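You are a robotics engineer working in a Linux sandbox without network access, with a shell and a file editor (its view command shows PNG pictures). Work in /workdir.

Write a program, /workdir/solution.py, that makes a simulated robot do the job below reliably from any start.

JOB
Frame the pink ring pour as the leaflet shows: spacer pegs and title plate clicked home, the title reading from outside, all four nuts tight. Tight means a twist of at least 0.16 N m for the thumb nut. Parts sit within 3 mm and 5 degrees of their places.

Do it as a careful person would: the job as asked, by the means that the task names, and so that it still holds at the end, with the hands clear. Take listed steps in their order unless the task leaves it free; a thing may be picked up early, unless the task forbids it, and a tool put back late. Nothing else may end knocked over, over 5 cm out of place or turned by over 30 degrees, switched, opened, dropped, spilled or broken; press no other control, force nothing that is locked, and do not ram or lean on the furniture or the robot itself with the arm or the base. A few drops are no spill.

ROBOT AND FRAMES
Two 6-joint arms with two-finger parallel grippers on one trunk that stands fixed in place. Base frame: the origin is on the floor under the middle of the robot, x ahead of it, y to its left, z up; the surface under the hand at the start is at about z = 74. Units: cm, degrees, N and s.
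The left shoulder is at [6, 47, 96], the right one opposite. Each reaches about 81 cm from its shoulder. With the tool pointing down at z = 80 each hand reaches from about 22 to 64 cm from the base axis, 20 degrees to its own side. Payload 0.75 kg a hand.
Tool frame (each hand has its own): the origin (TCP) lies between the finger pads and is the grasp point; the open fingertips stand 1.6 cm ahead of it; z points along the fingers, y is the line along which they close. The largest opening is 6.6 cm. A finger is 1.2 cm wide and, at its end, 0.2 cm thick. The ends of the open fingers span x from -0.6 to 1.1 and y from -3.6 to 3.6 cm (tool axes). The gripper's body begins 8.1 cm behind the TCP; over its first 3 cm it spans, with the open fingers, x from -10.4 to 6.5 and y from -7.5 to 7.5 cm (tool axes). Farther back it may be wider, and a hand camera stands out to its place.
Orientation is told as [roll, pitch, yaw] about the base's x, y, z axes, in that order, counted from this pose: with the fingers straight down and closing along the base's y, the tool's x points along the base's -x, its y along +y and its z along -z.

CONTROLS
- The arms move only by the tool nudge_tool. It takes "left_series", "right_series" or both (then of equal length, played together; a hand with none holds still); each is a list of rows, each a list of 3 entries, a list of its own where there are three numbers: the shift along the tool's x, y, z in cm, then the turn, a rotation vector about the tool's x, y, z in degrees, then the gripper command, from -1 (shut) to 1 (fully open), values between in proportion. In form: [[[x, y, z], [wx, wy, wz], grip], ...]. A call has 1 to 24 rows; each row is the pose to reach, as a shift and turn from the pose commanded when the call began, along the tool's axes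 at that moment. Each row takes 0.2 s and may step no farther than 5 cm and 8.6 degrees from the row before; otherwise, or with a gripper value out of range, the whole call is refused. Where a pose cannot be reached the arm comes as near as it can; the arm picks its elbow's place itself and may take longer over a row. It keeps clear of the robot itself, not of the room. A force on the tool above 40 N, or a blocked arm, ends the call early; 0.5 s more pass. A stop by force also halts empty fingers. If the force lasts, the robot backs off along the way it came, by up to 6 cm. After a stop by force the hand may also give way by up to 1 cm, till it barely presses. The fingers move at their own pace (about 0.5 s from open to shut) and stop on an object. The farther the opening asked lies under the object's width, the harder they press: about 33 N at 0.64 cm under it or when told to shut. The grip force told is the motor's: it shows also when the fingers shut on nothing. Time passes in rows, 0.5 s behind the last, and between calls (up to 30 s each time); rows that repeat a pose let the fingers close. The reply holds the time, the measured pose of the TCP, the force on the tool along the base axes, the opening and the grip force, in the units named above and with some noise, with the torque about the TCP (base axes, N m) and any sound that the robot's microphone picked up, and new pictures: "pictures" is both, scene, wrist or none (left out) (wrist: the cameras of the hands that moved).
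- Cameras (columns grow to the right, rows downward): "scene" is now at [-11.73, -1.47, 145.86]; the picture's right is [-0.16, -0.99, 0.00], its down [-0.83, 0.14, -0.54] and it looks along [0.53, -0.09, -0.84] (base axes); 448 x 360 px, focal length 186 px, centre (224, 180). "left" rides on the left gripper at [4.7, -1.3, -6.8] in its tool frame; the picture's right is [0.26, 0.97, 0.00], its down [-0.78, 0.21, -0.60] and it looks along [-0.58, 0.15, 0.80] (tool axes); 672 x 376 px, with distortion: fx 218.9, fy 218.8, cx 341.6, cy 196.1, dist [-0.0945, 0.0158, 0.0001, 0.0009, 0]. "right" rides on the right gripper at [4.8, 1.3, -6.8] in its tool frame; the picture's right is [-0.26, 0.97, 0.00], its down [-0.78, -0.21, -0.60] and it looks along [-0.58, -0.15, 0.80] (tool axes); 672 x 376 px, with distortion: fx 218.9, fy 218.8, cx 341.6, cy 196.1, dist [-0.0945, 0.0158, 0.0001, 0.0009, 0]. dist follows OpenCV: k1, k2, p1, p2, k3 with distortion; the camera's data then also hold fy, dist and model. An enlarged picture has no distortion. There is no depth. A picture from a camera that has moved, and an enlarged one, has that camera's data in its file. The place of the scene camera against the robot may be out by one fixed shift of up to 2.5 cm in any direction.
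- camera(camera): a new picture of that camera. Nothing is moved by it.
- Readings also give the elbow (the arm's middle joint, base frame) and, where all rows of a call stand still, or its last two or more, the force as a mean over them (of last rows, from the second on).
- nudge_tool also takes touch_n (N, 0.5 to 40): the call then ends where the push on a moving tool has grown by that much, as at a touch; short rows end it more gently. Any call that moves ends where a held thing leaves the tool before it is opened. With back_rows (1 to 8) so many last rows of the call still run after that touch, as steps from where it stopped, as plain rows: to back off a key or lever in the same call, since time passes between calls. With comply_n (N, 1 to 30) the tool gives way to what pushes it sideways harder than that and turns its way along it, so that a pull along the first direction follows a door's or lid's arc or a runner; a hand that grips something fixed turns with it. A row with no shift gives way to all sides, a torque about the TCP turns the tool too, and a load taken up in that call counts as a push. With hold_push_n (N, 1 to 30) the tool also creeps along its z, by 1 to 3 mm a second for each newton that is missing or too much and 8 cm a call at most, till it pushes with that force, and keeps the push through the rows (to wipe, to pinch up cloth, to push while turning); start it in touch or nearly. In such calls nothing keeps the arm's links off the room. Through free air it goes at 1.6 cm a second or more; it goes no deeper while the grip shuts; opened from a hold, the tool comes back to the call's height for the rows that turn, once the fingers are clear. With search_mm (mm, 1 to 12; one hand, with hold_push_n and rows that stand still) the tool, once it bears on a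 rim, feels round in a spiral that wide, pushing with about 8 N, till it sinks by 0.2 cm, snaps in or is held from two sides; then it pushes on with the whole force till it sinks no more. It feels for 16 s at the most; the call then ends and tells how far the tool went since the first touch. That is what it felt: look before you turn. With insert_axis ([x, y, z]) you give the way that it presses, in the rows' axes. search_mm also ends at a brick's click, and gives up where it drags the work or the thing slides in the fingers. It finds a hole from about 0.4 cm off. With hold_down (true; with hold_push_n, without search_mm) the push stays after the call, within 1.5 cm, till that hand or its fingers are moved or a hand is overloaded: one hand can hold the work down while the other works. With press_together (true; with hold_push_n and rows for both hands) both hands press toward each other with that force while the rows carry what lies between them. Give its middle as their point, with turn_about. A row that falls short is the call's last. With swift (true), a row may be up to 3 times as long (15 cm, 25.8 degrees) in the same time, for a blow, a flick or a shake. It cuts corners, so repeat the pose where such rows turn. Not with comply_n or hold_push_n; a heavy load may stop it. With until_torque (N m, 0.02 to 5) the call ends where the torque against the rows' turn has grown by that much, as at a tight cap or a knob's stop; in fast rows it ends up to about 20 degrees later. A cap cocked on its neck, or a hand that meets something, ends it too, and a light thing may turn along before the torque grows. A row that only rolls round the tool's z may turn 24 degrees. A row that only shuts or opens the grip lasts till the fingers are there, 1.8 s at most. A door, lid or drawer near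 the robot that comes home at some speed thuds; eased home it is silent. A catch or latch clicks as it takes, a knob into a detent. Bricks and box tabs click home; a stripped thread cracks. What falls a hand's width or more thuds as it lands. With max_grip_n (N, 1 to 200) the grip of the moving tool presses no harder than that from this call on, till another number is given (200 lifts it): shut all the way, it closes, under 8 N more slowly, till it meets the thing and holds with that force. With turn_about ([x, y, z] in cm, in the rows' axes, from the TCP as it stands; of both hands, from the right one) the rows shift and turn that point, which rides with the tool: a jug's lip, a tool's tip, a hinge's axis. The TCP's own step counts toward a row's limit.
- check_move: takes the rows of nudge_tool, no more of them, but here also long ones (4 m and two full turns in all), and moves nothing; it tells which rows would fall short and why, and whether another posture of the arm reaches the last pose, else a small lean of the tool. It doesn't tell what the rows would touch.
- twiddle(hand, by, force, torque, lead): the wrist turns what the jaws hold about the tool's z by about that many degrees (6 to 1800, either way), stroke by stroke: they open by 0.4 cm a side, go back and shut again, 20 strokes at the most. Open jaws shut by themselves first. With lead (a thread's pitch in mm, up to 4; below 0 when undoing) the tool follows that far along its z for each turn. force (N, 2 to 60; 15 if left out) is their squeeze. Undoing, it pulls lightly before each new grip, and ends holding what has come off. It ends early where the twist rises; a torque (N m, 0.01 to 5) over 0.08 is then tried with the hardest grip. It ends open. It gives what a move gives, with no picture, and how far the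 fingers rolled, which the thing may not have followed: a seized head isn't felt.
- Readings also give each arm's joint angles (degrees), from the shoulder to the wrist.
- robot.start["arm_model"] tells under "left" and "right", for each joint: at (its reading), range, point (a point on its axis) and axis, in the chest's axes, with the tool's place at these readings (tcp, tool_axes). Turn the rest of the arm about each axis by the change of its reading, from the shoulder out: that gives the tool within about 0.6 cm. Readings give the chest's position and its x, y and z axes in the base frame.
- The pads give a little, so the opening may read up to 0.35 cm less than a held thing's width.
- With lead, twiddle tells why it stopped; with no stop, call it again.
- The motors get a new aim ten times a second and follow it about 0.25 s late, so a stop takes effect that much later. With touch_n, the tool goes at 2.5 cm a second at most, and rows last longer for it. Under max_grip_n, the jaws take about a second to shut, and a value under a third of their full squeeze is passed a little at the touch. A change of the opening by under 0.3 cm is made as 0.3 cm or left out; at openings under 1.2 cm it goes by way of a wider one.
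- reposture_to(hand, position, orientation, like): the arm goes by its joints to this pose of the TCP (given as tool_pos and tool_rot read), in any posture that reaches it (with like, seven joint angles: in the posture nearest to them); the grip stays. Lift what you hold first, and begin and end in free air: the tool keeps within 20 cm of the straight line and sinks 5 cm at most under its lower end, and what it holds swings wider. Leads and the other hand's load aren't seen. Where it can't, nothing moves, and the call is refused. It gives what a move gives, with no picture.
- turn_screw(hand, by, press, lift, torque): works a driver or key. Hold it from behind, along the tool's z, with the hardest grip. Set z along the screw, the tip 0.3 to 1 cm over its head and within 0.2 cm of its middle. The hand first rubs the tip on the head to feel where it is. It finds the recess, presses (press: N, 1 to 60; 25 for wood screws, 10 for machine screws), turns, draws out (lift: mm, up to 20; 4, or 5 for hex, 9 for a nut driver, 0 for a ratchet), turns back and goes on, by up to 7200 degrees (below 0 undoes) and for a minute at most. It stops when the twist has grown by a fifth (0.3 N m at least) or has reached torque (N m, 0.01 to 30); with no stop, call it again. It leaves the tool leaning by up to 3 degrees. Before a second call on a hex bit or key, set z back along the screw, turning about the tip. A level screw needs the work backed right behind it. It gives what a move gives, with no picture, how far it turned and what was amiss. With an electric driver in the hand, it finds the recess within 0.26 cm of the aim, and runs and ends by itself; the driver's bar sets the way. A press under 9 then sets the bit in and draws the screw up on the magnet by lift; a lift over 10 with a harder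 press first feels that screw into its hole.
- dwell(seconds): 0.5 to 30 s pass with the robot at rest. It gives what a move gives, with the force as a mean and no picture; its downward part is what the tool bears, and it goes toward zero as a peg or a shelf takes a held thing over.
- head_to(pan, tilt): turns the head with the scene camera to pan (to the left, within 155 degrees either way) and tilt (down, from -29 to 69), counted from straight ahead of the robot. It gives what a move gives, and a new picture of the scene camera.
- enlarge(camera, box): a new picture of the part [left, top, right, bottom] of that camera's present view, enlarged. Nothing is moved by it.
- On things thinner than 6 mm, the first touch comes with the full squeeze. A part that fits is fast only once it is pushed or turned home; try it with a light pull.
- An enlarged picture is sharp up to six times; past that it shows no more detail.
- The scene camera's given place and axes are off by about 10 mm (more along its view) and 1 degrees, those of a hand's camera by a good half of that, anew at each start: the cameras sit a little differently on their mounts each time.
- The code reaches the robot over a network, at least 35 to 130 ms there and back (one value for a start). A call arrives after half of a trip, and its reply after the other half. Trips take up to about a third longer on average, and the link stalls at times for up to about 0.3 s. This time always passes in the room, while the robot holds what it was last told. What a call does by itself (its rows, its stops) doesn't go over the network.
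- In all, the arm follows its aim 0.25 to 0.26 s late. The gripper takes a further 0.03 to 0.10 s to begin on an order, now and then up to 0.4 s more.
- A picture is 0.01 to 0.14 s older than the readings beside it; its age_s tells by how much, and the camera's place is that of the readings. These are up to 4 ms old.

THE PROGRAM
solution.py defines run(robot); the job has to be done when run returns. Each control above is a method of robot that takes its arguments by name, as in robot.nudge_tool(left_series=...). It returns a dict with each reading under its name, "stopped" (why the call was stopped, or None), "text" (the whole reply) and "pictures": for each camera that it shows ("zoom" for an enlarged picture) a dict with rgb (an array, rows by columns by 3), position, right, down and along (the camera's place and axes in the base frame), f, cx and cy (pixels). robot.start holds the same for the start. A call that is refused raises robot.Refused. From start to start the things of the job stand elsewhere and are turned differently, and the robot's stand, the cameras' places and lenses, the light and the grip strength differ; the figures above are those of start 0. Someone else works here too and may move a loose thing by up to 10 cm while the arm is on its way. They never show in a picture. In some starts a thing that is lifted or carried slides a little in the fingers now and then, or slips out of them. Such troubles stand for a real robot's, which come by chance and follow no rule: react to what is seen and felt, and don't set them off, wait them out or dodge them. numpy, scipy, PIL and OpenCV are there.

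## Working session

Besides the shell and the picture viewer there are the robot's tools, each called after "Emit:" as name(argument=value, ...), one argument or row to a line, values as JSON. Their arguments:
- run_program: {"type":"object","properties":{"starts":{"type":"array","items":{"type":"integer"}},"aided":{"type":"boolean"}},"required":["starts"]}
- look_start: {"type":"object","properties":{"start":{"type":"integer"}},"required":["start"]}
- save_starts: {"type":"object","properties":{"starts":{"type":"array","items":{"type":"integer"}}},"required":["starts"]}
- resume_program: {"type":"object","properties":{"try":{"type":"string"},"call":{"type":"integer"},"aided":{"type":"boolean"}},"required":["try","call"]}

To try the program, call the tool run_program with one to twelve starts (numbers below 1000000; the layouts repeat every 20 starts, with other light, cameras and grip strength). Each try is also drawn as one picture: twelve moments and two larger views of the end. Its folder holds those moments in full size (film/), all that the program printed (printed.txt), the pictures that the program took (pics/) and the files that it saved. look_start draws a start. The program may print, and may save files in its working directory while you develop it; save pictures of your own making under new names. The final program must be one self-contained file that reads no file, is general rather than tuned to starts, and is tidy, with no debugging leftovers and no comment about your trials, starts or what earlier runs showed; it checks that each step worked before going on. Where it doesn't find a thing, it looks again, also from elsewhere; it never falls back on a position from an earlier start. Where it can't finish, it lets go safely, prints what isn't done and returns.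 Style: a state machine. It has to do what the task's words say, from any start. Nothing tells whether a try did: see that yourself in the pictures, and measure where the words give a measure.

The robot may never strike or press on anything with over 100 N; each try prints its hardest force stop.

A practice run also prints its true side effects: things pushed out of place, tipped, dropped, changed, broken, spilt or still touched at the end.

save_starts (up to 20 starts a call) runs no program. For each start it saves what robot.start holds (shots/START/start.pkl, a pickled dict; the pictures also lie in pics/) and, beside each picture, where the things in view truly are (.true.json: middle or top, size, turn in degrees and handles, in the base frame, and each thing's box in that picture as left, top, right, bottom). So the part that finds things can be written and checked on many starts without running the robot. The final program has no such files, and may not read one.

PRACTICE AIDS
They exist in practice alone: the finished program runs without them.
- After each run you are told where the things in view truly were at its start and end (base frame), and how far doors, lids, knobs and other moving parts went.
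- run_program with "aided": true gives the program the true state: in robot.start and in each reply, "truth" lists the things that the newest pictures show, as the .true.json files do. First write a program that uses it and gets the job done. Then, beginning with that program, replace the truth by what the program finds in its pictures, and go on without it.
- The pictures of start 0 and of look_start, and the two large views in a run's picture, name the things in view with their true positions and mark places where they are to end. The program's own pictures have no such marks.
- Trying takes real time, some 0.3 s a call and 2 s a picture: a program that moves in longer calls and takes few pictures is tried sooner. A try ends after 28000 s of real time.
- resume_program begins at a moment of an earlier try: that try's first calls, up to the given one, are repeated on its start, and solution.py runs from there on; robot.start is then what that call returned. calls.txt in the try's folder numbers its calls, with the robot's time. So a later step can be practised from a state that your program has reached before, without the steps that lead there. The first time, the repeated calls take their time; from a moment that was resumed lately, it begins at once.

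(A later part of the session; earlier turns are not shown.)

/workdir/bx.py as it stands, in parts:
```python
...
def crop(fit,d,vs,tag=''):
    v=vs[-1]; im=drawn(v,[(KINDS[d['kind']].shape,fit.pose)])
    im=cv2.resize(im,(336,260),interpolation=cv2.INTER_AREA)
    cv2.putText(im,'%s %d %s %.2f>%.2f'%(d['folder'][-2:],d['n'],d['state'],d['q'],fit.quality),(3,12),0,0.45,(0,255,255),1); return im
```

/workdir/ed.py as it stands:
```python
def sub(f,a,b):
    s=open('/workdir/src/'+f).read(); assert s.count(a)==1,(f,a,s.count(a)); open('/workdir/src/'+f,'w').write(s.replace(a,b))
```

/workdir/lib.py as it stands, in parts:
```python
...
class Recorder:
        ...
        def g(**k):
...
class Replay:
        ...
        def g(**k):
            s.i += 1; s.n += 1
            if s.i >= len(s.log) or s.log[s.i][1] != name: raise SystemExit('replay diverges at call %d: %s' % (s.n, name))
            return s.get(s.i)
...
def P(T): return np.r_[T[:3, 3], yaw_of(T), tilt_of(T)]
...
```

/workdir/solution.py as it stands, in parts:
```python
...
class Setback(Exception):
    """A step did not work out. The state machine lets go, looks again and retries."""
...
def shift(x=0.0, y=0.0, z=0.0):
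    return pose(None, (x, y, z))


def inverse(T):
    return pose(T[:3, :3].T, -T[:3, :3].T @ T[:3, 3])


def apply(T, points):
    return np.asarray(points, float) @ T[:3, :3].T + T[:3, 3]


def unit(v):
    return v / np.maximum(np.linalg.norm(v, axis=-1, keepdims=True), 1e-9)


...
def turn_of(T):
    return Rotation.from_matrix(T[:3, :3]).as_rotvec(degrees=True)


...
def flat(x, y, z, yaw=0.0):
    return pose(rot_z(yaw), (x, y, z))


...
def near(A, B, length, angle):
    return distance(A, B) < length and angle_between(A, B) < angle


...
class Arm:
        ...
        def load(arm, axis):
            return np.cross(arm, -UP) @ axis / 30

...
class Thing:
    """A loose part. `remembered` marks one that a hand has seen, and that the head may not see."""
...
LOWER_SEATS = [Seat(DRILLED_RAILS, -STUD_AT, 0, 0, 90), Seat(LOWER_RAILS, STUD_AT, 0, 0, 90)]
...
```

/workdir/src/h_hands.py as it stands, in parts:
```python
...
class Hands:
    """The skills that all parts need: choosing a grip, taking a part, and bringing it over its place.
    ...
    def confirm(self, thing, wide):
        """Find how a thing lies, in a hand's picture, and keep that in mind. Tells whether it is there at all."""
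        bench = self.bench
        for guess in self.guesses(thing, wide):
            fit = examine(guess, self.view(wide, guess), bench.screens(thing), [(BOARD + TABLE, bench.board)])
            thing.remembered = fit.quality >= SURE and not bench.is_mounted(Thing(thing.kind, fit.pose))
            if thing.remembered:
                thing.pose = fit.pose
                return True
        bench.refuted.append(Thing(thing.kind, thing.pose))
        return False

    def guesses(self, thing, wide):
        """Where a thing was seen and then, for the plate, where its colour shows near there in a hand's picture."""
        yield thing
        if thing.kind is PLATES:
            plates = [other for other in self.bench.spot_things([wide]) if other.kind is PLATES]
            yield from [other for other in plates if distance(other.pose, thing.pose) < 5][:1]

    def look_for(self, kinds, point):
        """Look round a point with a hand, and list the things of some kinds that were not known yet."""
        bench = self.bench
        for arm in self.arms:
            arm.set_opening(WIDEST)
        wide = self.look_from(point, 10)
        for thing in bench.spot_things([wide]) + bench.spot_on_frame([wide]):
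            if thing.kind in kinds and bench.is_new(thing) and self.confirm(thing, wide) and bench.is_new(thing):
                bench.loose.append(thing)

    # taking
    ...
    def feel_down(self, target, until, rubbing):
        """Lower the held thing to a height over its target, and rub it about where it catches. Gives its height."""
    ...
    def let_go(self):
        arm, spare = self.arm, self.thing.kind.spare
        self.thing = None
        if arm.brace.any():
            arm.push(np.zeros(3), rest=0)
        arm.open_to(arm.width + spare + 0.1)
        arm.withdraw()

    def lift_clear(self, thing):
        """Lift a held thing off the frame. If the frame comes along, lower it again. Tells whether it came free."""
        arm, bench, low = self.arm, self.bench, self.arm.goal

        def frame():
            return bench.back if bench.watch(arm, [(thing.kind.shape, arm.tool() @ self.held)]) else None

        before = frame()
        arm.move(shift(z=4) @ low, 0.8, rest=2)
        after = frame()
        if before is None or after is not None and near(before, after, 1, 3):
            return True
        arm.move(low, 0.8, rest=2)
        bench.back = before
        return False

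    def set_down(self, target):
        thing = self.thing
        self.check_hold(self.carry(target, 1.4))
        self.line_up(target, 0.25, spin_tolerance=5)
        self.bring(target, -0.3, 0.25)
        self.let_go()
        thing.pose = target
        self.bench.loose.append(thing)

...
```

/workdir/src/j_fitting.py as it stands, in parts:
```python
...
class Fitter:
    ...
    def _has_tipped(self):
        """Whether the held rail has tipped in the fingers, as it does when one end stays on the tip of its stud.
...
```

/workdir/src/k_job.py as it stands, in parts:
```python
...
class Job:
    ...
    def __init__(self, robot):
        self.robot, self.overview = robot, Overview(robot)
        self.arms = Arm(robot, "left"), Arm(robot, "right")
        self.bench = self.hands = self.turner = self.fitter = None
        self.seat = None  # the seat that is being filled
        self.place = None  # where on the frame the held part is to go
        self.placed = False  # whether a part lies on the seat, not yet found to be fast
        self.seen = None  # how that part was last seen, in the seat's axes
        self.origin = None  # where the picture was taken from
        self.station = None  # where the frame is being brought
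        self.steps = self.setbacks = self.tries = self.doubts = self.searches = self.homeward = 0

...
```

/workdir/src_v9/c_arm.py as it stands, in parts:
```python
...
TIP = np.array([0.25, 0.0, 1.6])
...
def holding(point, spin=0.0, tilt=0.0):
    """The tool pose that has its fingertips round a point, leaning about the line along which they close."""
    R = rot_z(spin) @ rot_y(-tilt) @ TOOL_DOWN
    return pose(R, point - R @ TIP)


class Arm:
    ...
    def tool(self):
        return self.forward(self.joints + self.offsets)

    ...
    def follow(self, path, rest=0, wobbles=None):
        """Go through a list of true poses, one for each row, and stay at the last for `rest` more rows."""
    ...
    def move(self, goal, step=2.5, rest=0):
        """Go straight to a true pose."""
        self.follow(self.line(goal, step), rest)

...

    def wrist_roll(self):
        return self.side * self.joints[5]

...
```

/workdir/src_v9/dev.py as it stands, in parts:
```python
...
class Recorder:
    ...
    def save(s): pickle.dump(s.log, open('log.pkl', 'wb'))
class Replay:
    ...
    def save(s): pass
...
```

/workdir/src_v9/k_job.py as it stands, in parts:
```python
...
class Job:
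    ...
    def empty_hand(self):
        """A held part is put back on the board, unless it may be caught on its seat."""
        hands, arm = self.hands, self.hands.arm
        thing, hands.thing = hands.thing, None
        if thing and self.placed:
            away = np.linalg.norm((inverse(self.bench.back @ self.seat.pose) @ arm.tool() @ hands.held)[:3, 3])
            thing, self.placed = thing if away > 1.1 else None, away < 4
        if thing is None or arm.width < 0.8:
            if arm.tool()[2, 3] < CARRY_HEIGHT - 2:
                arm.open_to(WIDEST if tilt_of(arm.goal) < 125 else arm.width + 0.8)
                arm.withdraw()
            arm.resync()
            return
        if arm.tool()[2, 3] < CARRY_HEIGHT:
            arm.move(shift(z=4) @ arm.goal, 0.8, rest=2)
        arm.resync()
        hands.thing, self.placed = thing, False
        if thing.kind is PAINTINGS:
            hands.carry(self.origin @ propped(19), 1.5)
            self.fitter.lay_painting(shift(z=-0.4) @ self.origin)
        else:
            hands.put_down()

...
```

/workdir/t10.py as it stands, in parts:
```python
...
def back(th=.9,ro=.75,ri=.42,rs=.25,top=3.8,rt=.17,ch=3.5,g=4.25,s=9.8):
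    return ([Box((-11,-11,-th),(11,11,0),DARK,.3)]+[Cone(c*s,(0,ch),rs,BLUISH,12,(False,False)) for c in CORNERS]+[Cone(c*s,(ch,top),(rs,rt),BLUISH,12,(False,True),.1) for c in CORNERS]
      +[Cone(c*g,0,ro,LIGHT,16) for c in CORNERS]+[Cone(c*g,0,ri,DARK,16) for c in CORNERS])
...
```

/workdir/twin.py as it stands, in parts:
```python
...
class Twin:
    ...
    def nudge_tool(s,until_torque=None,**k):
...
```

View /workdir/sheet210c.png

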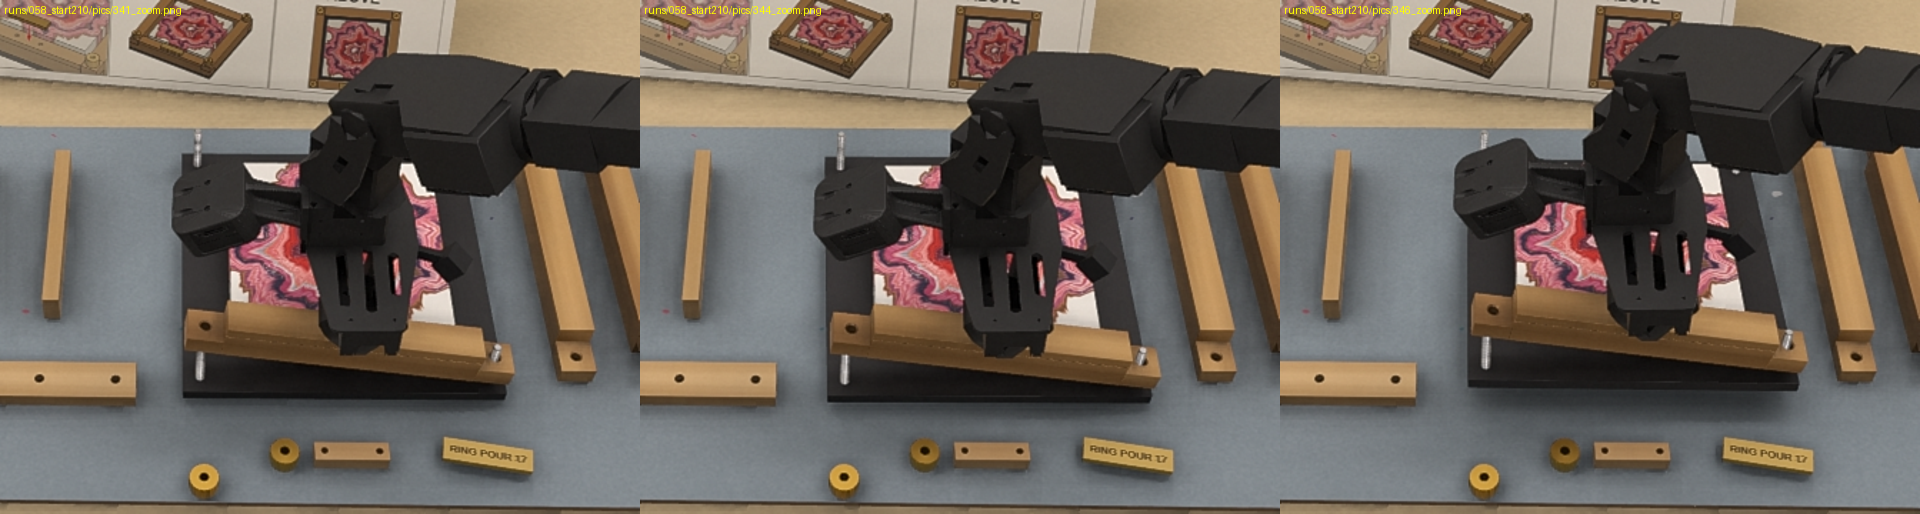

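```bash
cd /workdir && cat > stubA.py <<'E'
import numpy as np
from scipy.spatial.transform import Rotation
def run(robot):
    def R(r): return Rotation.from_euler("xyz", r["right_tool_rot"], degrees=True).as_matrix() @ np.diag([-1, 1, -1])
    last = robot.start
    def go(yaws, sinks):
        nonlocal last
        up = R(last).T @ [0, 0, 1]
        rows = [[(-up * s).tolist(), (up * a).tolist(), -1] for a, s in zip(yaws, sinks)]
        last = robot.nudge_tool(right_series=rows); print(last["right_tool_pos"], last["right_tool_rot"], last["right_contact_force"], last["stopped"])
    print(last["right_tool_pos"], last["right_tool_rot"])
    t = np.arange(1, 25) / 24
    if PRE: go(0 * t[:6], np.linspace(0.1, PRE, 6))
    go(AMP * np.sin(2 * np.pi * t), 0.3 * t)
    for k in range(5):
        go(0.7 * np.sin(2 * np.pi * t[::3]), 0.55 * t[2::3])
E
(echo "AMP, PRE = 5, 0"; cat stubA.py) > solution.py
```

```text
(no output)
```

Emit:
resume_program(
  try="057_start210",
  call=296,
)

```text
start 210: the program ran to its end; ended at 487 s after 6 calls; force stops 0; side effects: frame rail0 is still touched; picture: runs/059_start210/film.png
truly, at the start (base frame, cm): frame back middle [46.8, -11.0, 77.0], turned -90.0 degrees; pink ring pour middle [49.7, 12.5, 77.9], turned -90.0 degrees; drilled rail middle [48.8, -38.2, 76.0], turned -180.0 degrees; plain rail middle [48.8, -27.0, 76.0], turned -180.0 degrees; plain rail middle [48.8, -32.6, 76.0], turned -180.0 degrees; plain rail middle [48.8, -43.8, 76.0], turned -180.0 degrees; spacer peg middle [30.9, 15.3, 75.9], turned -57.0 degrees; spacer peg middle [33.8, 9.8, 75.8], turned -163.0 degrees; spacer peg middle [29.6, 21.1, 75.9], turned -173.0 degrees; spacer peg middle [29.6, -13.9, 75.8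], turned 36.0 degrees; thumb nut middle [29.4, -1.3, 75.2], turned 32.0 degrees; thumb nut middle [29.2, -42.9, 75.2], turned 75.0 degrees; thumb nut middle [31.4, -6.6, 75.2], turned -29.0 degrees; thumb nut middle [35.0, -44.1, 75.2], turned 90.0 degrees; title plate middle [31.4, -19.9, 75.1], turned -99.0 degrees; framing work board middle [45.0, -11.0, 75.5], turned -90.0 degrees
truly, at the end (base frame, cm): frame back middle [47.1, -10.9, 77.0], turned -92.0 degrees; pink ring pour middle [47.1, -10.9, 77.5], turned -92.0 degrees; drilled rail middle [37.4, -10.6, 77.1], turned -92.0 degrees; plain rail middle [48.8, -27.0, 76.0], turned -180.0 degrees; plain rail middle [48.8, -32.6, 76.0], turned -180.0 degrees; plain rail middle [48.8, -43.8, 76.0], turned -180.0 degrees; thumb nut middle [29.4, -1.3, 75.2], turned 32.0 degrees; thumb nut middle [31.4, -6.6, 75.2], turned -29.0 degrees; title plate middle [31.4, -19.9, 75.1], turned -99.0 degrees; framing work board middle [45.0, -11.0, 75.5], turned -90.0 degrees; leaflet middle [75.7, -1.0, 87.3], turned -96.0 degrees
[37.43, -10.92, 81.58] [2.5, 0.1, 89.0]
[37.23, -10.55, 81.07] [2.3, -0.2, 88.4] [-1.1, -0.4, 0.6] None
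[37.23, -10.55, 80.94] [2.4, -0.2, 89.0] [-4.0, -3.4, 6.4] None
[37.26, -10.53, 80.6] [2.2, -0.3, 88.6] [-3.0, -2.9, 8.6] None
[37.31, -10.47, 79.67] [2.2, -0.2, 88.5] [0.0, -0.3, 4.1] None
[37.32, -10.43, 79.16] [2.2, -0.3, 88.1] [-0.4, 1.0, 3.4] None
[37.35, -10.41, 79.07] [2.2, -0.4, 88.1] [-1.0, -0.1, 13.7] None
```

```bash
cd /workdir && cp clean_057.py solution.py
```

```text
(no output)
```

```bash
cd /workdir && cp src_v9/*.py src/ && python3 - <<'E'
from ed import sub
sub('j_fitting.py', '''            return False
        outward = shift(*self.bench.back[:3, :3] @ unit(place[:3, 3]) * 0.4)
        hands.arm.move(outward @ hands.arm.goal)
        if hands.feel_down(outward @ target, top - 1.5, False) > top - 1.2 or self._has_tipped():
            return False
        if hands.feel_down(outward @ target, 0.15, False) > 0.45:
            return False
        hands.let_go()
        return True
''', '''            return False
        swung = self._swing_if_tipped()
        outward = shift(*self.bench.back[:3, :3] @ unit(place[:3, 3]) * 0.4)
        hands.arm.move(outward @ hands.arm.goal)
        if hands.feel_down(outward @ target, top - 1.5, False) > top - 1.2:
            return False
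        swung = swung or self._swing_if_tipped()
        if hands.feel_down(outward @ target, 0.15, False) > 0.45 or swung and self._has_tipped():
            return False
        hands.let_go()
        return True

    def _swing_if_tipped(self):
        """A tipped rail would take the frame along if it were lifted, so its high end is swung to find the stud."""
        tipped = self._has_tipped()
        if tipped:
            self.hands.arm.swing(5, 0.4)
        return tipped
''')
sub('c_arm.py', '''    def wrist_roll(self):
''', '''    def swing(self, angle, sink):
        """Sink slowly while the hand turns to and fro about the upright through its fingertips."""
        tip = shift(*apply(self.goal, TIP))
        self.follow([tip @ flat(0, 0, -sink * share, angle * np.sin(2 * np.pi * share)) @ inverse(tip) @ self.goal
                     for share in np.linspace(0, 1, 25)[1:]])

    def wrist_roll(self):
''')
sub('h_hands.py', '''    def set_down(self, target):
''', '''    def lift_clear(self, thing):
        """Lift a held thing off the frame. If the frame comes along, lower it again. Tells whether it came free."""
        arm, bench, low = self.arm, self.bench, self.arm.goal

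        def frame():
            return bench.back if bench.watch(arm, [(thing.kind.shape, arm.tool() @ self.held)]) else None

        before = frame()
        arm.move(shift(z=4) @ low, 0.8, rest=2)
        after = frame()
        if before is None or after is not None and near(before, after, 1, 3):
            return True
        arm.move(low, 0.8, rest=2)
        bench.back = before
        return False

    def set_down(self, target):
''')
sub('k_job.py', '''        self.placed = False
        raise Setback(f"the {self.seat.kind.name} does not go in")
''', '''        self.placed = self.seat in LOWER_SEATS  # such a rail may be wedged on a stud
        raise Setback(f"the {self.seat.kind.name} does not go in")
''')
sub('k_job.py', '''            thing, self.placed = thing if away > 1.1 else None, away < 4
''', '''            caught = away < 1.1 or self.seat in LOWER_SEATS and self.tries > 1 and not hands.lift_clear(thing)
            thing, self.placed = None if caught else thing, caught or away < 4
''')
E
./final.sh; cp solution.py clean_060.py; diff clean_057.py clean_060.py; python3 -m pyflakes solution.py; python3 - <<'E'
import numpy as np, types, solution as S
a=object.__new__(S.Arm); a.goal=S.holding(np.array([37,-11,80.]),90,12); g=a.goal; P=[]
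a.follow=lambda path,**k:P.extend(path); a.swing(5,.4)
print(len(P),[round(S.turn_of(T@S.inverse(g))[2],1) for T in P[2::3]],S.apply(P[5],S.TIP).round(2),S.apply(P[-1],S.TIP).round(2))
for moved in (0,2,None):
    M=[]; b=types.SimpleNamespace(back=np.eye(4)); n=[0]
    def watch(arm,others):
        n[0]+=1
        if n[0]==2:
            if moved is None: return None
            b.back=S.shift(moved)
        return object()
    b.watch=watch
    arm=types.SimpleNamespace(goal=g,tool=lambda:g,move=lambda T,s,rest:M.append(round(T[2,3]-g[2,3],1)))
    h=S.Hands([arm],b); h.held=np.eye(4); print(moved,h.lift_clear(S.Thing(S.LOWER_RAILS,np.eye(4))),M)
print([s.kind.name for s in S.LOWER_SEATS], S.LOWER_SEATS[1] in S.LOWER_SEATS, S.PAINTING_SEAT in S.LOWER_SEATS)
E
```

```text
0
2470 solution.py
690a691,696
>     def swing(self, angle, sink):
>         """Sink slowly while the hand turns to and fro about the upright through its fingertips."""
>         tip = shift(*apply(self.goal, TIP))
>         self.follow([tip @ flat(0, 0, -sink * share, angle * np.sin(2 * np.pi * share)) @ inverse(tip) @ self.goal
>                      for share in np.linspace(0, 1, 25)[1:]])
> 
1696a1703,1718
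>     def lift_clear(self, thing):
>         """Lift a held thing off the frame. If the frame comes along, lower it again. Tells whether it came free."""
>         arm, bench, low = self.arm, self.bench, self.arm.goal
> 
>         def frame():
>             return bench.back if bench.watch(arm, [(thing.kind.shape, arm.tool() @ self.held)]) else None
> 
>         before = frame()
>         arm.move(shift(z=4) @ low, 0.8, rest=2)
>         after = frame()
>         if before is None or after is not None and near(before, after, 1, 3):
>             return True
>         arm.move(low, 0.8, rest=2)
>         bench.back = before
>         return False
> 
1990a2013
>         swung = self._swing_if_tipped()
1993c2016
<         if hands.feel_down(outward @ target, top - 1.5, False) > top - 1.2 or self._has_tipped():
---
>         if hands.feel_down(outward @ target, top - 1.5, False) > top - 1.2:
1995c2018,2019
<         if hands.feel_down(outward @ target, 0.15, False) > 0.45:
---
>         swung = swung or self._swing_if_tipped()
>         if hands.feel_down(outward @ target, 0.15, False) > 0.45 or swung and self._has_tipped():
1999a2024,2030
>     def _swing_if_tipped(self):
>         """A tipped rail would take the frame along if it were lifted, so its high end is swung to find the stud."""
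>         tipped = self._has_tipped()
>         if tipped:
>             self.hands.arm.swing(5, 0.4)
>         return tipped
> 
2353c2384
<         self.placed = False
---
>         self.placed = self.seat in LOWER_SEATS  # such a rail may be wedged on a stud
2405c2436,2437
<             thing, self.placed = thing if away > 1.1 else None, away < 4
---
>             caught = away < 1.1 or self.seat in LOWER_SEATS and self.tries > 1 and not hands.lift_clear(thing)
>             thing, self.placed = None if caught else thing, caught or away < 4
24 [np.float64(3.5), np.float64(5.0), np.float64(3.5), np.float64(0.0), np.float64(-3.5), np.float64(-5.0), np.float64(-3.5), np.float64(-0.0)] [ 37.  -11.   79.9] [ 37.  -11.   79.6]
0 True [np.float64(4.0)]
2 False [np.float64(4.0), np.float64(0.0)]
None False [np.float64(4.0), np.float64(0.0)]
['drilled rail', 'lower rail'] True False
python3.13: No module named pyflakes
```

Emit:
run_program(
  starts=[210,302,303,304,305,306,307,308],
)

```text
start 210: the program ran to its end; ended at 1780 s after 1089 calls; force stops 0; side effects: none; picture: runs/060_start210/film.png
truly, at the start (base frame, cm): frame back middle [46.8, -11.0, 77.0], turned -90.0 degrees; pink ring pour middle [49.7, 12.5, 77.9], turned -90.0 degrees; drilled rail middle [48.8, -38.2, 76.0], turned -180.0 degrees; plain rail middle [48.8, -27.0, 76.0], turned -180.0 degrees; plain rail middle [48.8, -32.6, 76.0], turned -180.0 degrees; plain rail middle [48.8, -43.8, 76.0], turned -180.0 degrees; spacer peg middle [30.9, 15.3, 75.9], turned -57.0 degrees; spacer peg middle [33.8, 9.8, 75.8], turned -163.0 degrees; spacer peg middle [29.6, 21.1, 75.9], turned -173.0 degrees; spacer peg middle [29.6, -13.9, 75.8], turned 36.0 degrees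; thumb nut middle [29.4, -1.3, 75.2], turned 32.0 degrees; thumb nut middle [29.2, -42.9, 75.2], turned 75.0 degrees; thumb nut middle [31.4, -6.6, 75.2], turned -29.0 degrees; thumb nut middle [35.0, -44.1, 75.2], turned 90.0 degrees; title plate middle [31.4, -19.9, 75.1], turned -99.0 degrees; framing work board middle [45.0, -11.0, 75.5], turned -90.0 degrees
truly, at the end (base frame, cm): frame back middle [46.8, -10.9, 77.0], turned -90.0 degrees; pink ring pour middle [46.8, -11.0, 77.4], turned -90.0 degrees; drilled rail middle [36.9, -10.9, 77.1], turned -90.0 degrees; plain rail middle [56.6, -11.0, 77.1], turned -90.0 degrees; plain rail middle [46.7, -1.1, 77.1], turned 0.0 degrees; plain rail middle [46.8, -20.7, 77.1], turned 0.0 degrees; spacer peg middle [51.0, -15.2, 76.3], turned -134.0 degrees; spacer peg middle [42.5, -6.7, 76.3], turned -144.0 degrees; spacer peg middle [51.0, -6.7, 76.3], turned 76.0 degrees; spacer peg middle [42.5, -15.2, 76.4], turned -44.0 degrees; thumb nut middle [37.0, -20.7, 79.1], turned 151.0 degrees; thumb nut middle [56.6, -1.1, 79.1], turned 75.0 degrees; thumb nut middle [37.0, -1.1, 79.1], turned -117.0 degrees; title plate middle [36.9, -10.9, 78.5], turned -90.0 degrees
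take: the spacer peg is not where it was seen
insert: the lower rail does not go in
The picture is framed.

start 302: the program ran to its end; ended at 1672 s after 998 calls; force stops 0; side effects: none; picture: runs/060_start302/film.png
truly, at the start (base frame, cm): frame back middle [46.8, -6.0, 77.0], turned -90.0 degrees; pink ring pour middle [49.8, 17.5, 77.9], turned -90.0 degrees; drilled rail middle [48.8, -33.2, 76.0], turned -180.0 degrees; plain rail middle [48.8, -22.0, 76.0], turned -180.0 degrees; plain rail middle [48.8, -27.6, 76.0], turned -180.0 degrees; plain rail middle [48.8, -38.8, 76.0], turned -180.0 degrees; spacer peg middle [30.8, 6.7, 75.9], turned -129.0 degrees; spacer peg middle [42.0, 32.3, 75.3], turned 30.0 degrees; spacer peg middle [30.8, 16.7, 75.9], turned 145.0 degrees; spacer peg middle [34.4, 21.7, 75.8], turned -53.0 degrees; thumb nut middle [30.0, -20.0, 75.2], turned 71.0 degrees; thumb nut middle [46.1, -45.3, 74.6], turned -128.0 degrees; thumb nut middle [31.7, -13.2, 75.2], turned -54.0 degrees; thumb nut middle [31.0, -45.3, 74.6], turned 6.0 degrees; title plate middle [30.5, -1.7, 75.1], turned -98.0 degrees; framing work board middle [45.0, -6.0, 75.5], turned -90.0 degrees
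truly, at the end (base frame, cm): frame back middle [47.2, -5.9, 77.0], turned -88.0 degrees; pink ring pour middle [47.2, -5.9, 77.4], turned -88.0 degrees; drilled rail middle [37.3, -6.1, 77.1], turned -88.0 degrees; plain rail middle [57.0, -5.6, 77.1], turned -88.0 degrees; plain rail middle [46.8, 3.9, 77.1], turned 1.0 degrees; plain rail middle [47.4, -15.6, 77.1], turned 1.0 degrees; thumb nut middle [37.1, 3.6, 79.1], turned 30.0 degrees; thumb nut middle [56.7, 4.2, 79.1], turned -21.0 degrees; thumb nut middle [37.6, -16.0, 79.1], turned -79.0 degrees; title plate middle [37.3, -6.1, 78.5], turned -88.0 degrees
The picture is framed.

start 303: the program ran to its end; ended at 1844 s after 1161 calls; force stops 0; side effects: none; picture: runs/060_start303/film.png
truly, at the start (base frame, cm): frame back middle [46.8, -6.0, 77.0], turned -90.0 degrees; pink ring pour middle [49.7, 17.5, 77.9], turned -90.0 degrees; drilled rail middle [48.8, -33.2, 76.0], turned -180.0 degrees; plain rail middle [48.8, -22.0, 76.0], turned -180.0 degrees; plain rail middle [48.8, -27.6, 76.0], turned -180.0 degrees; plain rail middle [48.8, -38.8, 76.0], turned -180.0 degrees; spacer peg middle [39.3, 18.7, 75.8], turned -108.0 degrees; spacer peg middle [30.3, 13.8, 75.9], turned -114.0 degrees; spacer peg middle [32.6, 7.8, 75.9], turned -77.0 degrees; spacer peg middle [50.2, 29.1, 75.9], turned 11.0 degrees; thumb nut middle [29.0, -34.2, 75.2], turned -9.0 degrees; thumb nut middle [33.4, -32.2, 75.2], turned 48.0 degrees; thumb nut middle [31.6, -14.8, 75.2], turned -71.0 degrees; thumb nut middle [41.6, -45.2, 74.6], turned 6.0 degrees; title plate middle [30.5, -9.3, 75.2], turned 102.0 degrees; framing work board middle [45.0, -6.0, 75.5], turned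 -90.0 degrees
truly, at the end (base frame, cm): frame back middle [47.3, -6.2, 77.0], turned -92.0 degrees; pink ring pour middle [47.4, -6.2, 77.4], turned -92.0 degrees; drilled rail middle [37.5, -5.9, 77.1], turned -92.0 degrees; plain rail middle [57.1, -6.6, 77.1], turned -92.0 degrees; plain rail middle [47.6, 3.6, 77.1], turned -2.0 degrees; plain rail middle [47.0, -16.0, 77.1], turned -2.0 degrees; thumb nut middle [37.2, -15.7, 79.1], turned 63.0 degrees; thumb nut middle [37.8, 3.9, 79.1], turned -161.0 degrees; thumb nut middle [57.4, 3.3, 79.1], turned 124.0 degrees; title plate middle [37.5, -5.9, 78.5], turned -91.0 degrees
take: the spacer peg is not where it was seen
insert: the spacer peg does not go in
The picture is framed.

start 304: the program ran to its end; ended at 1782 s after 1068 calls; force stops 0; side effects: none; picture: runs/060_start304/film.png
truly, at the start (base frame, cm): frame back middle [51.1, -10.6, 77.0], turned -90.0 degrees; pink ring pour middle [53.9, 12.9, 77.9], turned -90.0 degrees; drilled rail middle [53.3, -37.8, 76.0], turned -180.0 degrees; plain rail middle [53.2, -26.6, 76.0], turned -180.0 degrees; plain rail middle [53.2, -32.2, 76.0], turned -180.0 degrees; plain rail middle [53.3, -43.4, 76.0], turned -180.0 degrees; spacer peg middle [42.0, 24.7, 75.9], turned -61.0 degrees; spacer peg middle [36.5, 9.0, 75.9], turned -152.0 degrees; spacer peg middle [35.5, 3.9, 75.9], turned 158.0 degrees; thumb nut middle [33.9, -42.5, 75.2], turned 43.0 degrees; thumb nut middle [35.7, -22.5, 75.2], turned -53.0 degrees; thumb nut middle [51.3, -47.8, 75.2], turned 89.0 degrees; thumb nut middle [46.0, -50.4, 74.6], turned 79.0 degrees; title plate middle [35.1, -8.5, 75.7], turned -31.0 degrees; framing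 work board middle [49.3, -10.6, 75.5], turned -90.0 degrees
truly, at the end (base frame, cm): frame back middle [50.9, -10.3, 77.0], turned -89.0 degrees; pink ring pour middle [50.9, -10.3, 77.4], turned -89.0 degrees; drilled rail middle [41.0, -10.4, 77.1], turned -89.0 degrees; plain rail middle [60.7, -10.1, 77.1], turned -89.0 degrees; plain rail middle [50.8, -0.5, 77.1], turned 1.0 degrees; plain rail middle [51.0, -20.1, 77.1], turned 0.0 degrees; thumb nut middle [41.0, -0.7, 79.1], turned -15.0 degrees; thumb nut middle [60.6, -0.4, 79.1], turned -83.0 degrees; thumb nut middle [41.3, -20.3, 79.1], turned 163.0 degrees; title plate middle [41.0, -10.4, 78.5], turned -89.0 degrees
take: the thumb nut is not where it was seen
The picture is framed.

start 305: the program ran to its end; ended at 1730 s after 1074 calls; force stops 0; side effects: none; picture: runs/060_start305/film.png
truly, at the start (base frame, cm): frame back middle [51.8, 4.0, 77.0], turned -90.0 degrees; pink ring pour middle [54.8, 27.5, 77.9], turned -90.0 degrees; drilled rail middle [53.7, -23.2, 76.0], turned 180.0 degrees; plain rail middle [53.8, -12.0, 76.0], turned 180.0 degrees; plain rail middle [53.8, -17.6, 76.0], turned 180.0 degrees; plain rail middle [53.7, -28.8, 76.0], turned 180.0 degrees; spacer peg middle [42.1, 17.2, 75.8], turned -171.0 degrees; spacer peg middle [41.8, 42.8, 75.3], turned 107.0 degrees; spacer peg middle [35.6, 24.7, 75.9], turned 68.0 degrees; spacer peg middle [35.9, 11.1, 75.9], turned 2.0 degrees; thumb nut middle [35.6, 17.9, 75.2], turned -115.0 degrees; thumb nut middle [34.8, -11.2, 75.2], turned 118.0 degrees; thumb nut middle [61.6, -32.5, 75.2], turned -85.0 degrees; thumb nut middle [35.9, -4.7, 75.2], turned -34.0 degrees; title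 plate middle [41.9, 24.7, 75.7], turned -5.0 degrees; framing work board middle [50.0, 4.0, 75.5], turned -90.0 degrees
truly, at the end (base frame, cm): frame back middle [52.5, 4.7, 77.0], turned -89.0 degrees; pink ring pour middle [52.5, 4.6, 77.4], turned -89.0 degrees; drilled rail middle [42.7, 4.6, 77.1], turned -89.0 degrees; plain rail middle [62.3, 4.8, 77.1], turned -89.0 degrees; plain rail middle [52.3, 14.6, 77.1], turned 1.0 degrees; plain rail middle [52.6, -5.1, 77.1], turned 1.0 degrees; thumb nut middle [62.4, -4.9, 79.1], turned 1.0 degrees; thumb nut middle [62.1, 14.7, 79.1], turned -47.0 degrees; thumb nut middle [42.5, 14.3, 79.1], turned -155.0 degrees; thumb nut middle [42.8, -5.3, 79.1], turned 15.0 degrees; title plate middle [42.7, 4.6, 78.5], turned -89.0 degrees
The picture is framed.

start 306: the program ran to its end; ended at 1761 s after 1119 calls; force stops 0; side effects: none; picture: runs/060_start306/film.png
truly, at the start (base frame, cm): frame back middle [51.3, -8.1, 77.0], turned -90.0 degrees; pink ring pour middle [54.2, 15.4, 77.9], turned -90.0 degrees; drilled rail middle [46.1, -35.4, 76.0], turned -179.0 degrees; plain rail middle [48.3, -24.1, 76.0], turned 176.0 degrees; plain rail middle [53.2, -29.7, 76.0], turned 180.0 degrees; plain rail middle [53.2, -40.9, 76.0], turned 180.0 degrees; spacer peg middle [38.6, 20.1, 75.8], turned 8.0 degrees; spacer peg middle [34.3, 15.7, 75.9], turned -158.0 degrees; spacer peg middle [46.4, 27.7, 75.9], turned -68.0 degrees; spacer peg middle [41.2, 7.6, 76.4], turned 90.0 degrees; thumb nut middle [37.7, -13.8, 75.2], turned -165.0 degrees; thumb nut middle [35.3, -19.0, 75.2], turned -155.0 degrees; title plate middle [33.8, 0.0, 75.1], turned 97.0 degrees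; framing work board middle [49.5, -8.1, 75.5], turned -90.0 degrees
truly, at the end (base frame, cm): frame back middle [51.1, -7.9, 77.0], turned -90.0 degrees; pink ring pour middle [51.1, -7.8, 77.4], turned -89.0 degrees; drilled rail middle [41.2, -7.9, 77.1], turned -90.0 degrees; plain rail middle [60.9, -7.7, 77.1], turned -89.0 degrees; plain rail middle [51.0, 2.0, 77.1], turned 0.0 degrees; plain rail middle [51.2, -17.7, 77.1], turned 0.0 degrees; thumb nut middle [41.4, -17.8, 79.1], turned 38.0 degrees; thumb nut middle [41.2, 1.8, 79.1], turned 133.0 degrees; thumb nut middle [60.8, 2.0, 79.1], turned 39.0 degrees; title plate middle [41.2, -7.9, 78.5], turned -90.0 degrees
take: the fingers missed the thumb nut
The picture is framed.

start 307: the program ran to its end; ended at 1533 s after 963 calls; force stops 0; side effects: none; picture: runs/060_start307/film.png
truly, at the start (base frame, cm): frame back middle [46.8, -6.0, 77.0], turned -90.0 degrees; pink ring pour middle [49.7, 17.5, 77.9], turned -90.0 degrees; drilled rail middle [48.8, -33.2, 76.0], turned -180.0 degrees; plain rail middle [48.8, -22.0, 76.0], turned -180.0 degrees; plain rail middle [48.8, -27.6, 76.0], turned -180.0 degrees; plain rail middle [48.8, -38.8, 76.0], turned -180.0 degrees; spacer peg middle [37.0, 32.6, 75.3], turned 84.0 degrees; spacer peg middle [29.6, 21.4, 75.9], turned -159.0 degrees; spacer peg middle [30.3, 0.4, 75.9], turned -15.0 degrees; spacer peg middle [32.2, 10.7, 75.9], turned 14.0 degrees; thumb nut middle [32.3, -12.6, 75.2], turned 80.0 degrees; thumb nut middle [32.2, -37.8, 75.2], turned -38.0 degrees; thumb nut middle [41.1, -45.0, 74.9], turned 106.0 degrees; thumb nut middle [30.1, -42.4, 75.2], turned 100.0 degrees; title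 plate middle [32.0, -28.9, 75.1], turned -153.0 degrees; framing work board middle [45.0, -6.0, 75.5], turned -90.0 degrees
truly, at the end (base frame, cm): frame back middle [46.5, -6.0, 77.0], turned -90.0 degrees; pink ring pour middle [46.5, -6.0, 77.4], turned -90.0 degrees; drilled rail middle [36.7, -6.0, 77.1], turned -90.0 degrees; plain rail middle [56.3, -6.0, 77.1], turned -90.0 degrees; plain rail middle [46.5, 3.8, 77.1], turned 0.0 degrees; plain rail middle [46.5, -15.9, 77.1], turned 0.0 degrees; thumb nut middle [56.2, 3.8, 79.1], turned -80.0 degrees; thumb nut middle [36.6, 3.8, 79.1], turned -64.0 degrees; thumb nut middle [36.7, -15.8, 79.1], turned 156.0 degrees; title plate middle [36.7, -6.0, 78.5], turned -90.0 degrees
The picture is framed.

start 308: the program ran to its end; ended at 1888 s after 1132 calls; force stops 0; side effects: none; picture: runs/060_start308/film.png
truly, at the start (base frame, cm): frame back middle [46.8, 4.0, 77.0], turned -90.0 degrees; pink ring pour middle [49.8, 27.5, 77.9], turned -90.0 degrees; drilled rail middle [48.8, -23.2, 76.0], turned 180.0 degrees; plain rail middle [48.8, -12.0, 76.0], turned 180.0 degrees; plain rail middle [48.8, -17.6, 76.0], turned 180.0 degrees; plain rail middle [48.8, -28.8, 76.0], turned -180.0 degrees; spacer peg middle [38.8, 40.3, 75.9], turned 105.0 degrees; spacer peg middle [29.3, 35.3, 75.9], turned -41.0 degrees; spacer peg middle [33.0, 42.8, 75.3], turned 115.0 degrees; spacer peg middle [32.2, 28.5, 75.9], turned -66.0 degrees; thumb nut middle [31.4, -6.6, 75.2], turned -82.0 degrees; thumb nut middle [40.1, -35.0, 74.9], turned -1.0 degrees; thumb nut middle [30.7, -34.9, 74.9], turned 126.0 degrees; thumb nut middle [29.5, -26.8, 75.2], turned 148.0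 degrees; title plate middle [31.3, 11.2, 75.1], turned 88.0 degrees; framing work board middle [45.0, 4.0, 75.5], turned -90.0 degrees
truly, at the end (base frame, cm): frame back middle [46.4, 4.8, 77.0], turned -86.0 degrees; pink ring pour middle [46.5, 4.8, 77.4], turned -86.0 degrees; drilled rail middle [36.6, 4.2, 77.1], turned -86.0 degrees; plain rail middle [56.3, 5.4, 77.1], turned -86.0 degrees; plain rail middle [45.7, 14.6, 77.1], turned 4.0 degrees; plain rail middle [47.2, -5.0, 77.1], turned 4.0 degrees; thumb nut middle [36.0, 13.9, 79.1], turned -149.0 degrees; thumb nut middle [56.9, -4.3, 79.1], turned -46.0 degrees; thumb nut middle [37.4, -5.7, 79.1], turned 42.0 degrees; title plate middle [36.6, 4.2, 78.5], turned -86.0 degrees
prepare: the frame back is not to be seen
take: the fingers missed the title plate
The picture is framed.
```

```bash
cd /workdir && cmp solution.py clean_060.py && cmp solution.py runs/060_start308/solution.py && echo same && python3 - <<'E'
from PIL import Image, ImageDraw
import glob, numpy as np
st=[210,302,303,304,305,306,307,308]
W,H=480,386
S=Image.new('RGB',(W*4,H*4))
for i,s in enumerate(st):
    d=f'runs/060_start{s}/pics/'
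    key=lambda f:int(f.split('/')[-1].split('_')[0])
    hand=sorted(glob.glob(d+'*_right.png')+glob.glob(d+'*_left.png'),key=key)[-1]
    import json
    zs=[f for f in sorted(glob.glob(d+'*_zoom.png'),key=key)[-12:] if json.load(open(f[:-4]+'.json'))['position'][2]>130]
    for j,f in enumerate((zs[-1],hand)):
        im=Image.open(f).convert('RGB'); k=min(W/im.width,H/im.height); im=im.resize((int(im.width*k),int(im.height*k)))
        ImageDraw.Draw(im).text((4,4),f'{s} '+f.split('/')[-1],fill=(255,255,0))
        S.paste(im,((i%4)*W,((i//4)*2+j)*H))
S.save('ends060.png')
T={210:((46.8,-10.9,-90),[(46.8,-11.0),(36.9,-10.9),(56.6,-11.0),(46.7,-1.1),(46.8,-20.7),(37.0,-20.7),(56.6,-1.1),(37.0,-1.1),(36.9,-10.9)]),
302:((47.2,-5.9,-88.4),[(47.2,-5.9),(37.3,-6.1),(57.0,-5.6),(46.8,3.9),(47.4,-15.6),(37.1,3.6),(56.7,4.2),(37.6,-16.0)]),
303:((47.3,-6.2,-92),[(47.4,-6.2),(37.5,-5.9),(57.1,-6.6),(47.6,3.6),(47.0,-16.0),(37.2,-15.7),(37.8,3.9),(57.4,3.3)]),
304:((50.9,-10.3,-89),[(50.9,-10.3),(41.0,-10.4),(60.7,-10.1),(50.8,-.5),(51.0,-20.1),(41.0,-.7),(60.6,-.4),(41.3,-20.3)]),
305:((52.5,4.7,-89),[(52.5,4.6),(42.7,4.6),(62.3,4.8),(52.3,14.6),(52.6,-5.1),(62.4,-4.9),(62.1,14.7),(42.5,14.3),(42.8,-5.3)]),
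306:((51.1,-7.9,-89.6),[(51.1,-7.8),(41.2,-7.9),(60.9,-7.7),(51.0,2.0),(51.2,-17.7),(41.4,-17.8),(41.2,1.8),(60.8,2.0)]),
307:((46.5,-6.0,-90),[(46.5,-6.0),(36.7,-6.0),(56.3,-6.0),(46.5,3.8),(46.5,-15.9),(56.2,3.8),(36.6,3.8),(36.7,-15.8)]),
308:((46.4,4.8,-86),[(46.5,4.8),(36.6,4.2),(56.3,5.4),(45.7,14.6),(47.2,-5.0),(36.0,13.9),(56.9,-4.3),(37.4,-5.7)])}
for s,((x,y,a),P) in T.items():
    a=np.radians(a); L=(np.array(P)-[x,y])@np.array([[np.cos(a),-np.sin(a)],[np.sin(a),np.cos(a)]])
    print(s,'largest offset mm',round(10*np.linalg.norm(L-9.8*np.round(L/9.8),axis=1).max(),1))
E
```

```text
same
210 largest offset mm 1.0
302 largest offset mm 1.3
303 largest offset mm 1.0
304 largest offset mm 1.2
305 largest offset mm 1.1
306 largest offset mm 1.3
307 largest offset mm 1.0
308 largest offset mm 1.5
```

View /workdir/ends060.png

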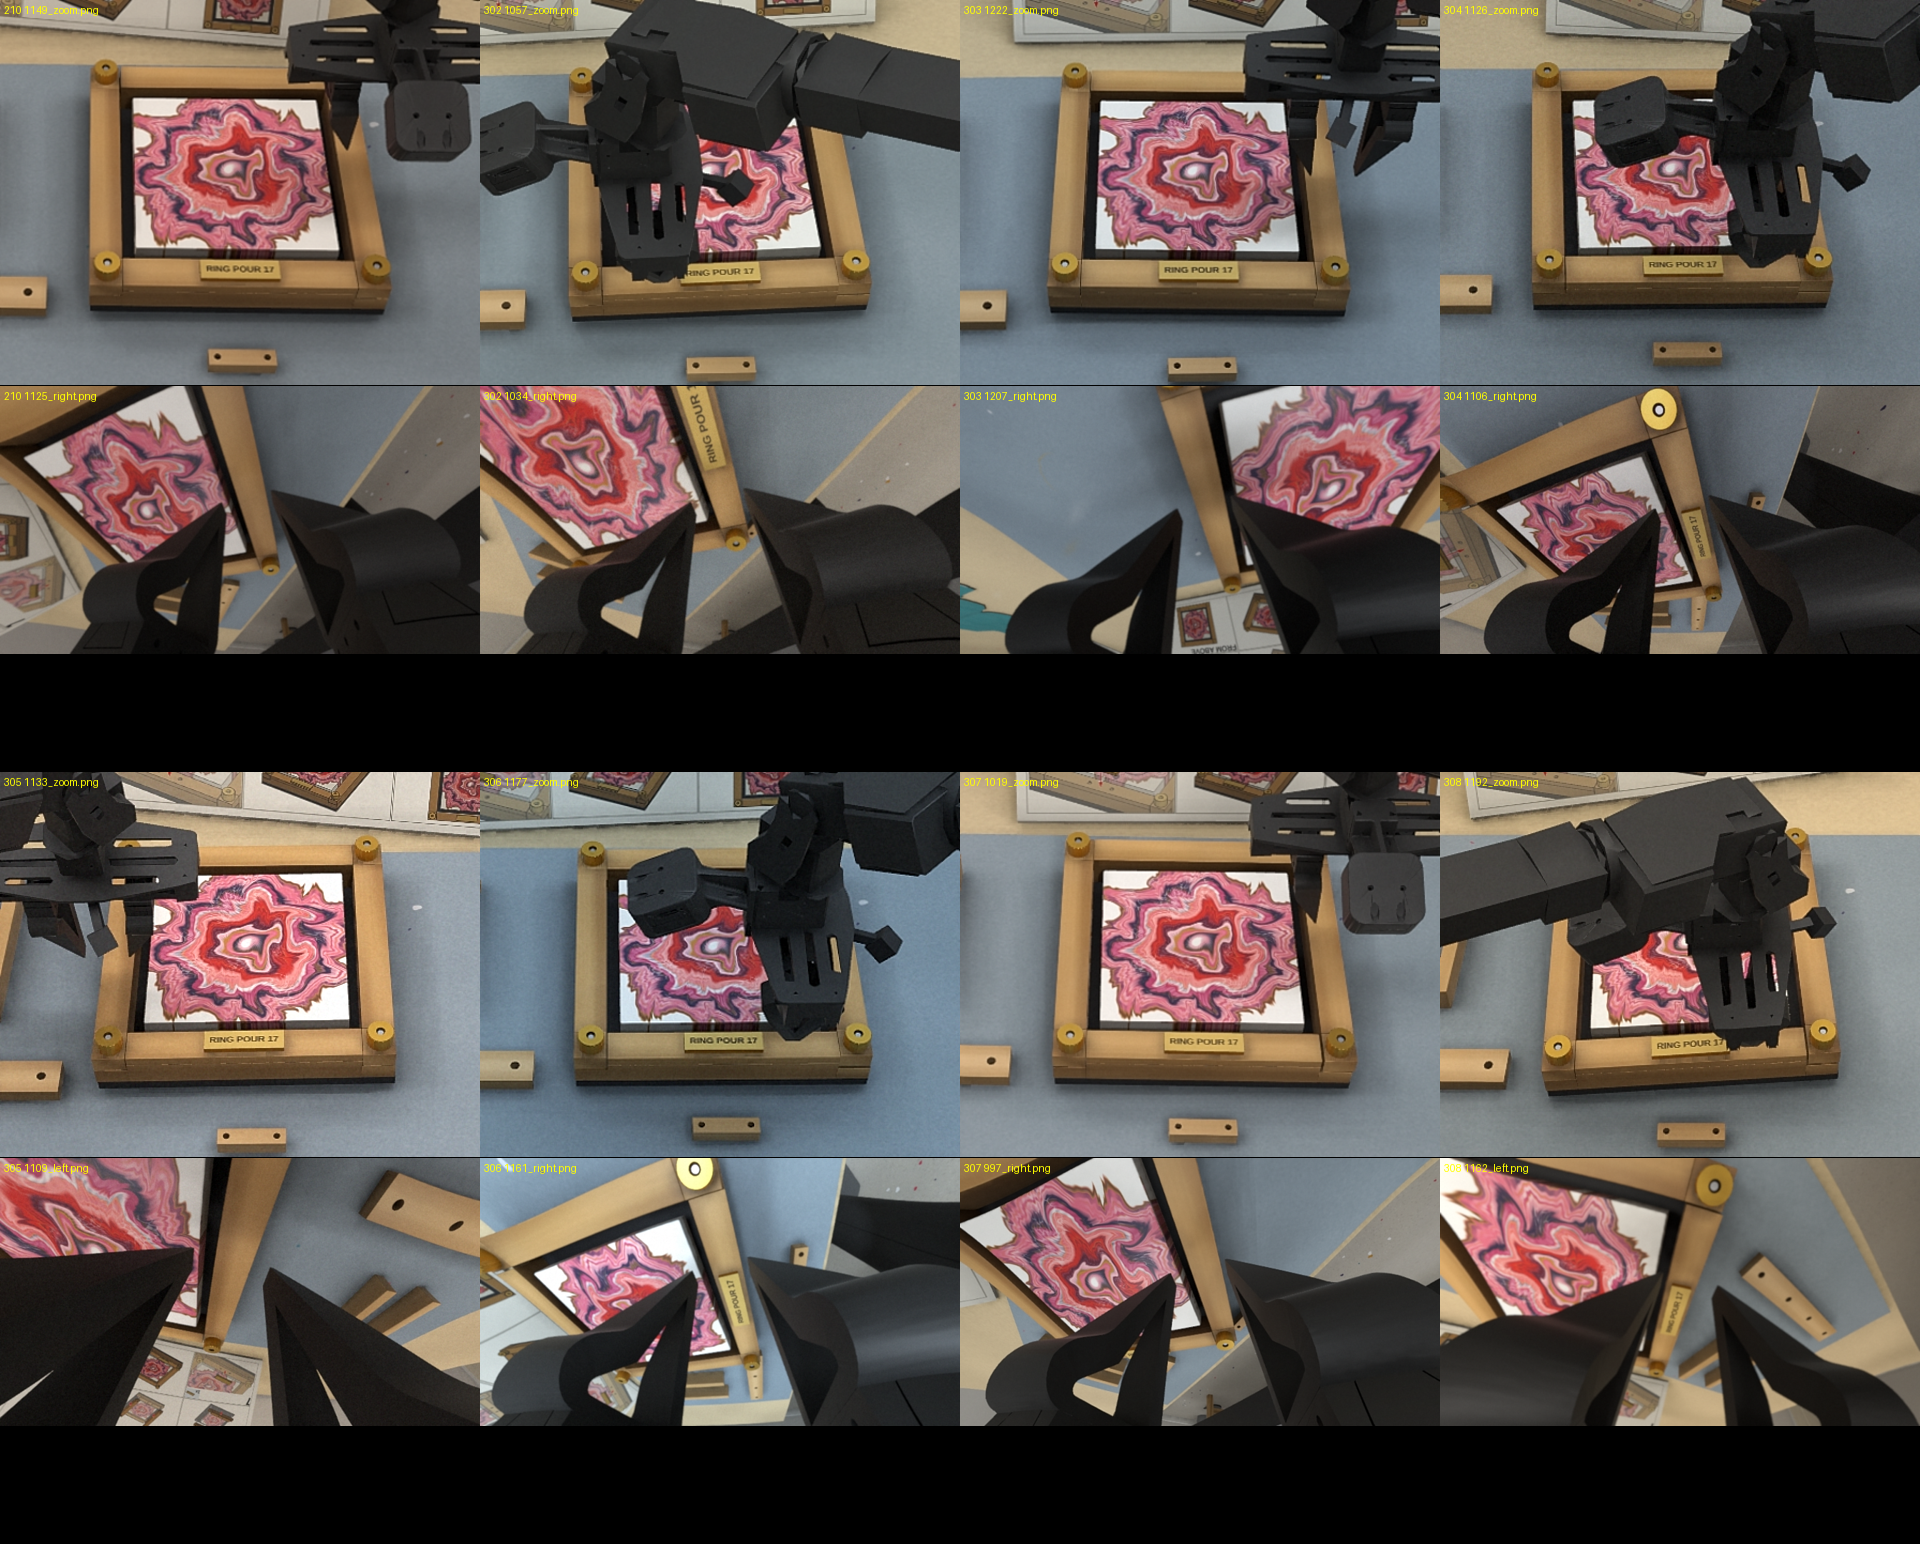

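```bash
cd /workdir && python3 - <<'E'
from PIL import Image, ImageDraw
import glob, json, numpy as np
C={210:(46.8,-10.9),302:(47.2,-5.9),303:(47.3,-6.2),304:(50.9,-10.3),305:(52.5,4.7),306:(51.1,-7.9),307:(46.5,-6),308:(46.4,4.8)}
W=400; S=Image.new('RGB',(W*4,W*2))
for i,(s,(x,y)) in enumerate(C.items()):
    f=sorted(glob.glob(f'runs/060_start{s}/film/*.png'))[-1]; im=Image.open(f).convert('RGB')
    a=np.array(im).astype(int); red=(a[...,0]>a[...,1]+55)&(a[...,2]>a[...,1]-5); red[:int(.47*im.height)]=0; red[:,int(.8*im.width):]=0
    v,u=np.median(np.argwhere(red),0); r=im.width*0.085
    c=im.crop((int(u-r),int(v-r),int(u+r),int(v+r))).resize((W,W),Image.LANCZOS); ImageDraw.Draw(c).text((4,4),f'{s} '+f.split('/')[-1],fill=(255,0,0)); S.paste(c,((i%4)*W,(i//4)*W))
S.save('ends060b.png')
E
```

```text
(no output)
```

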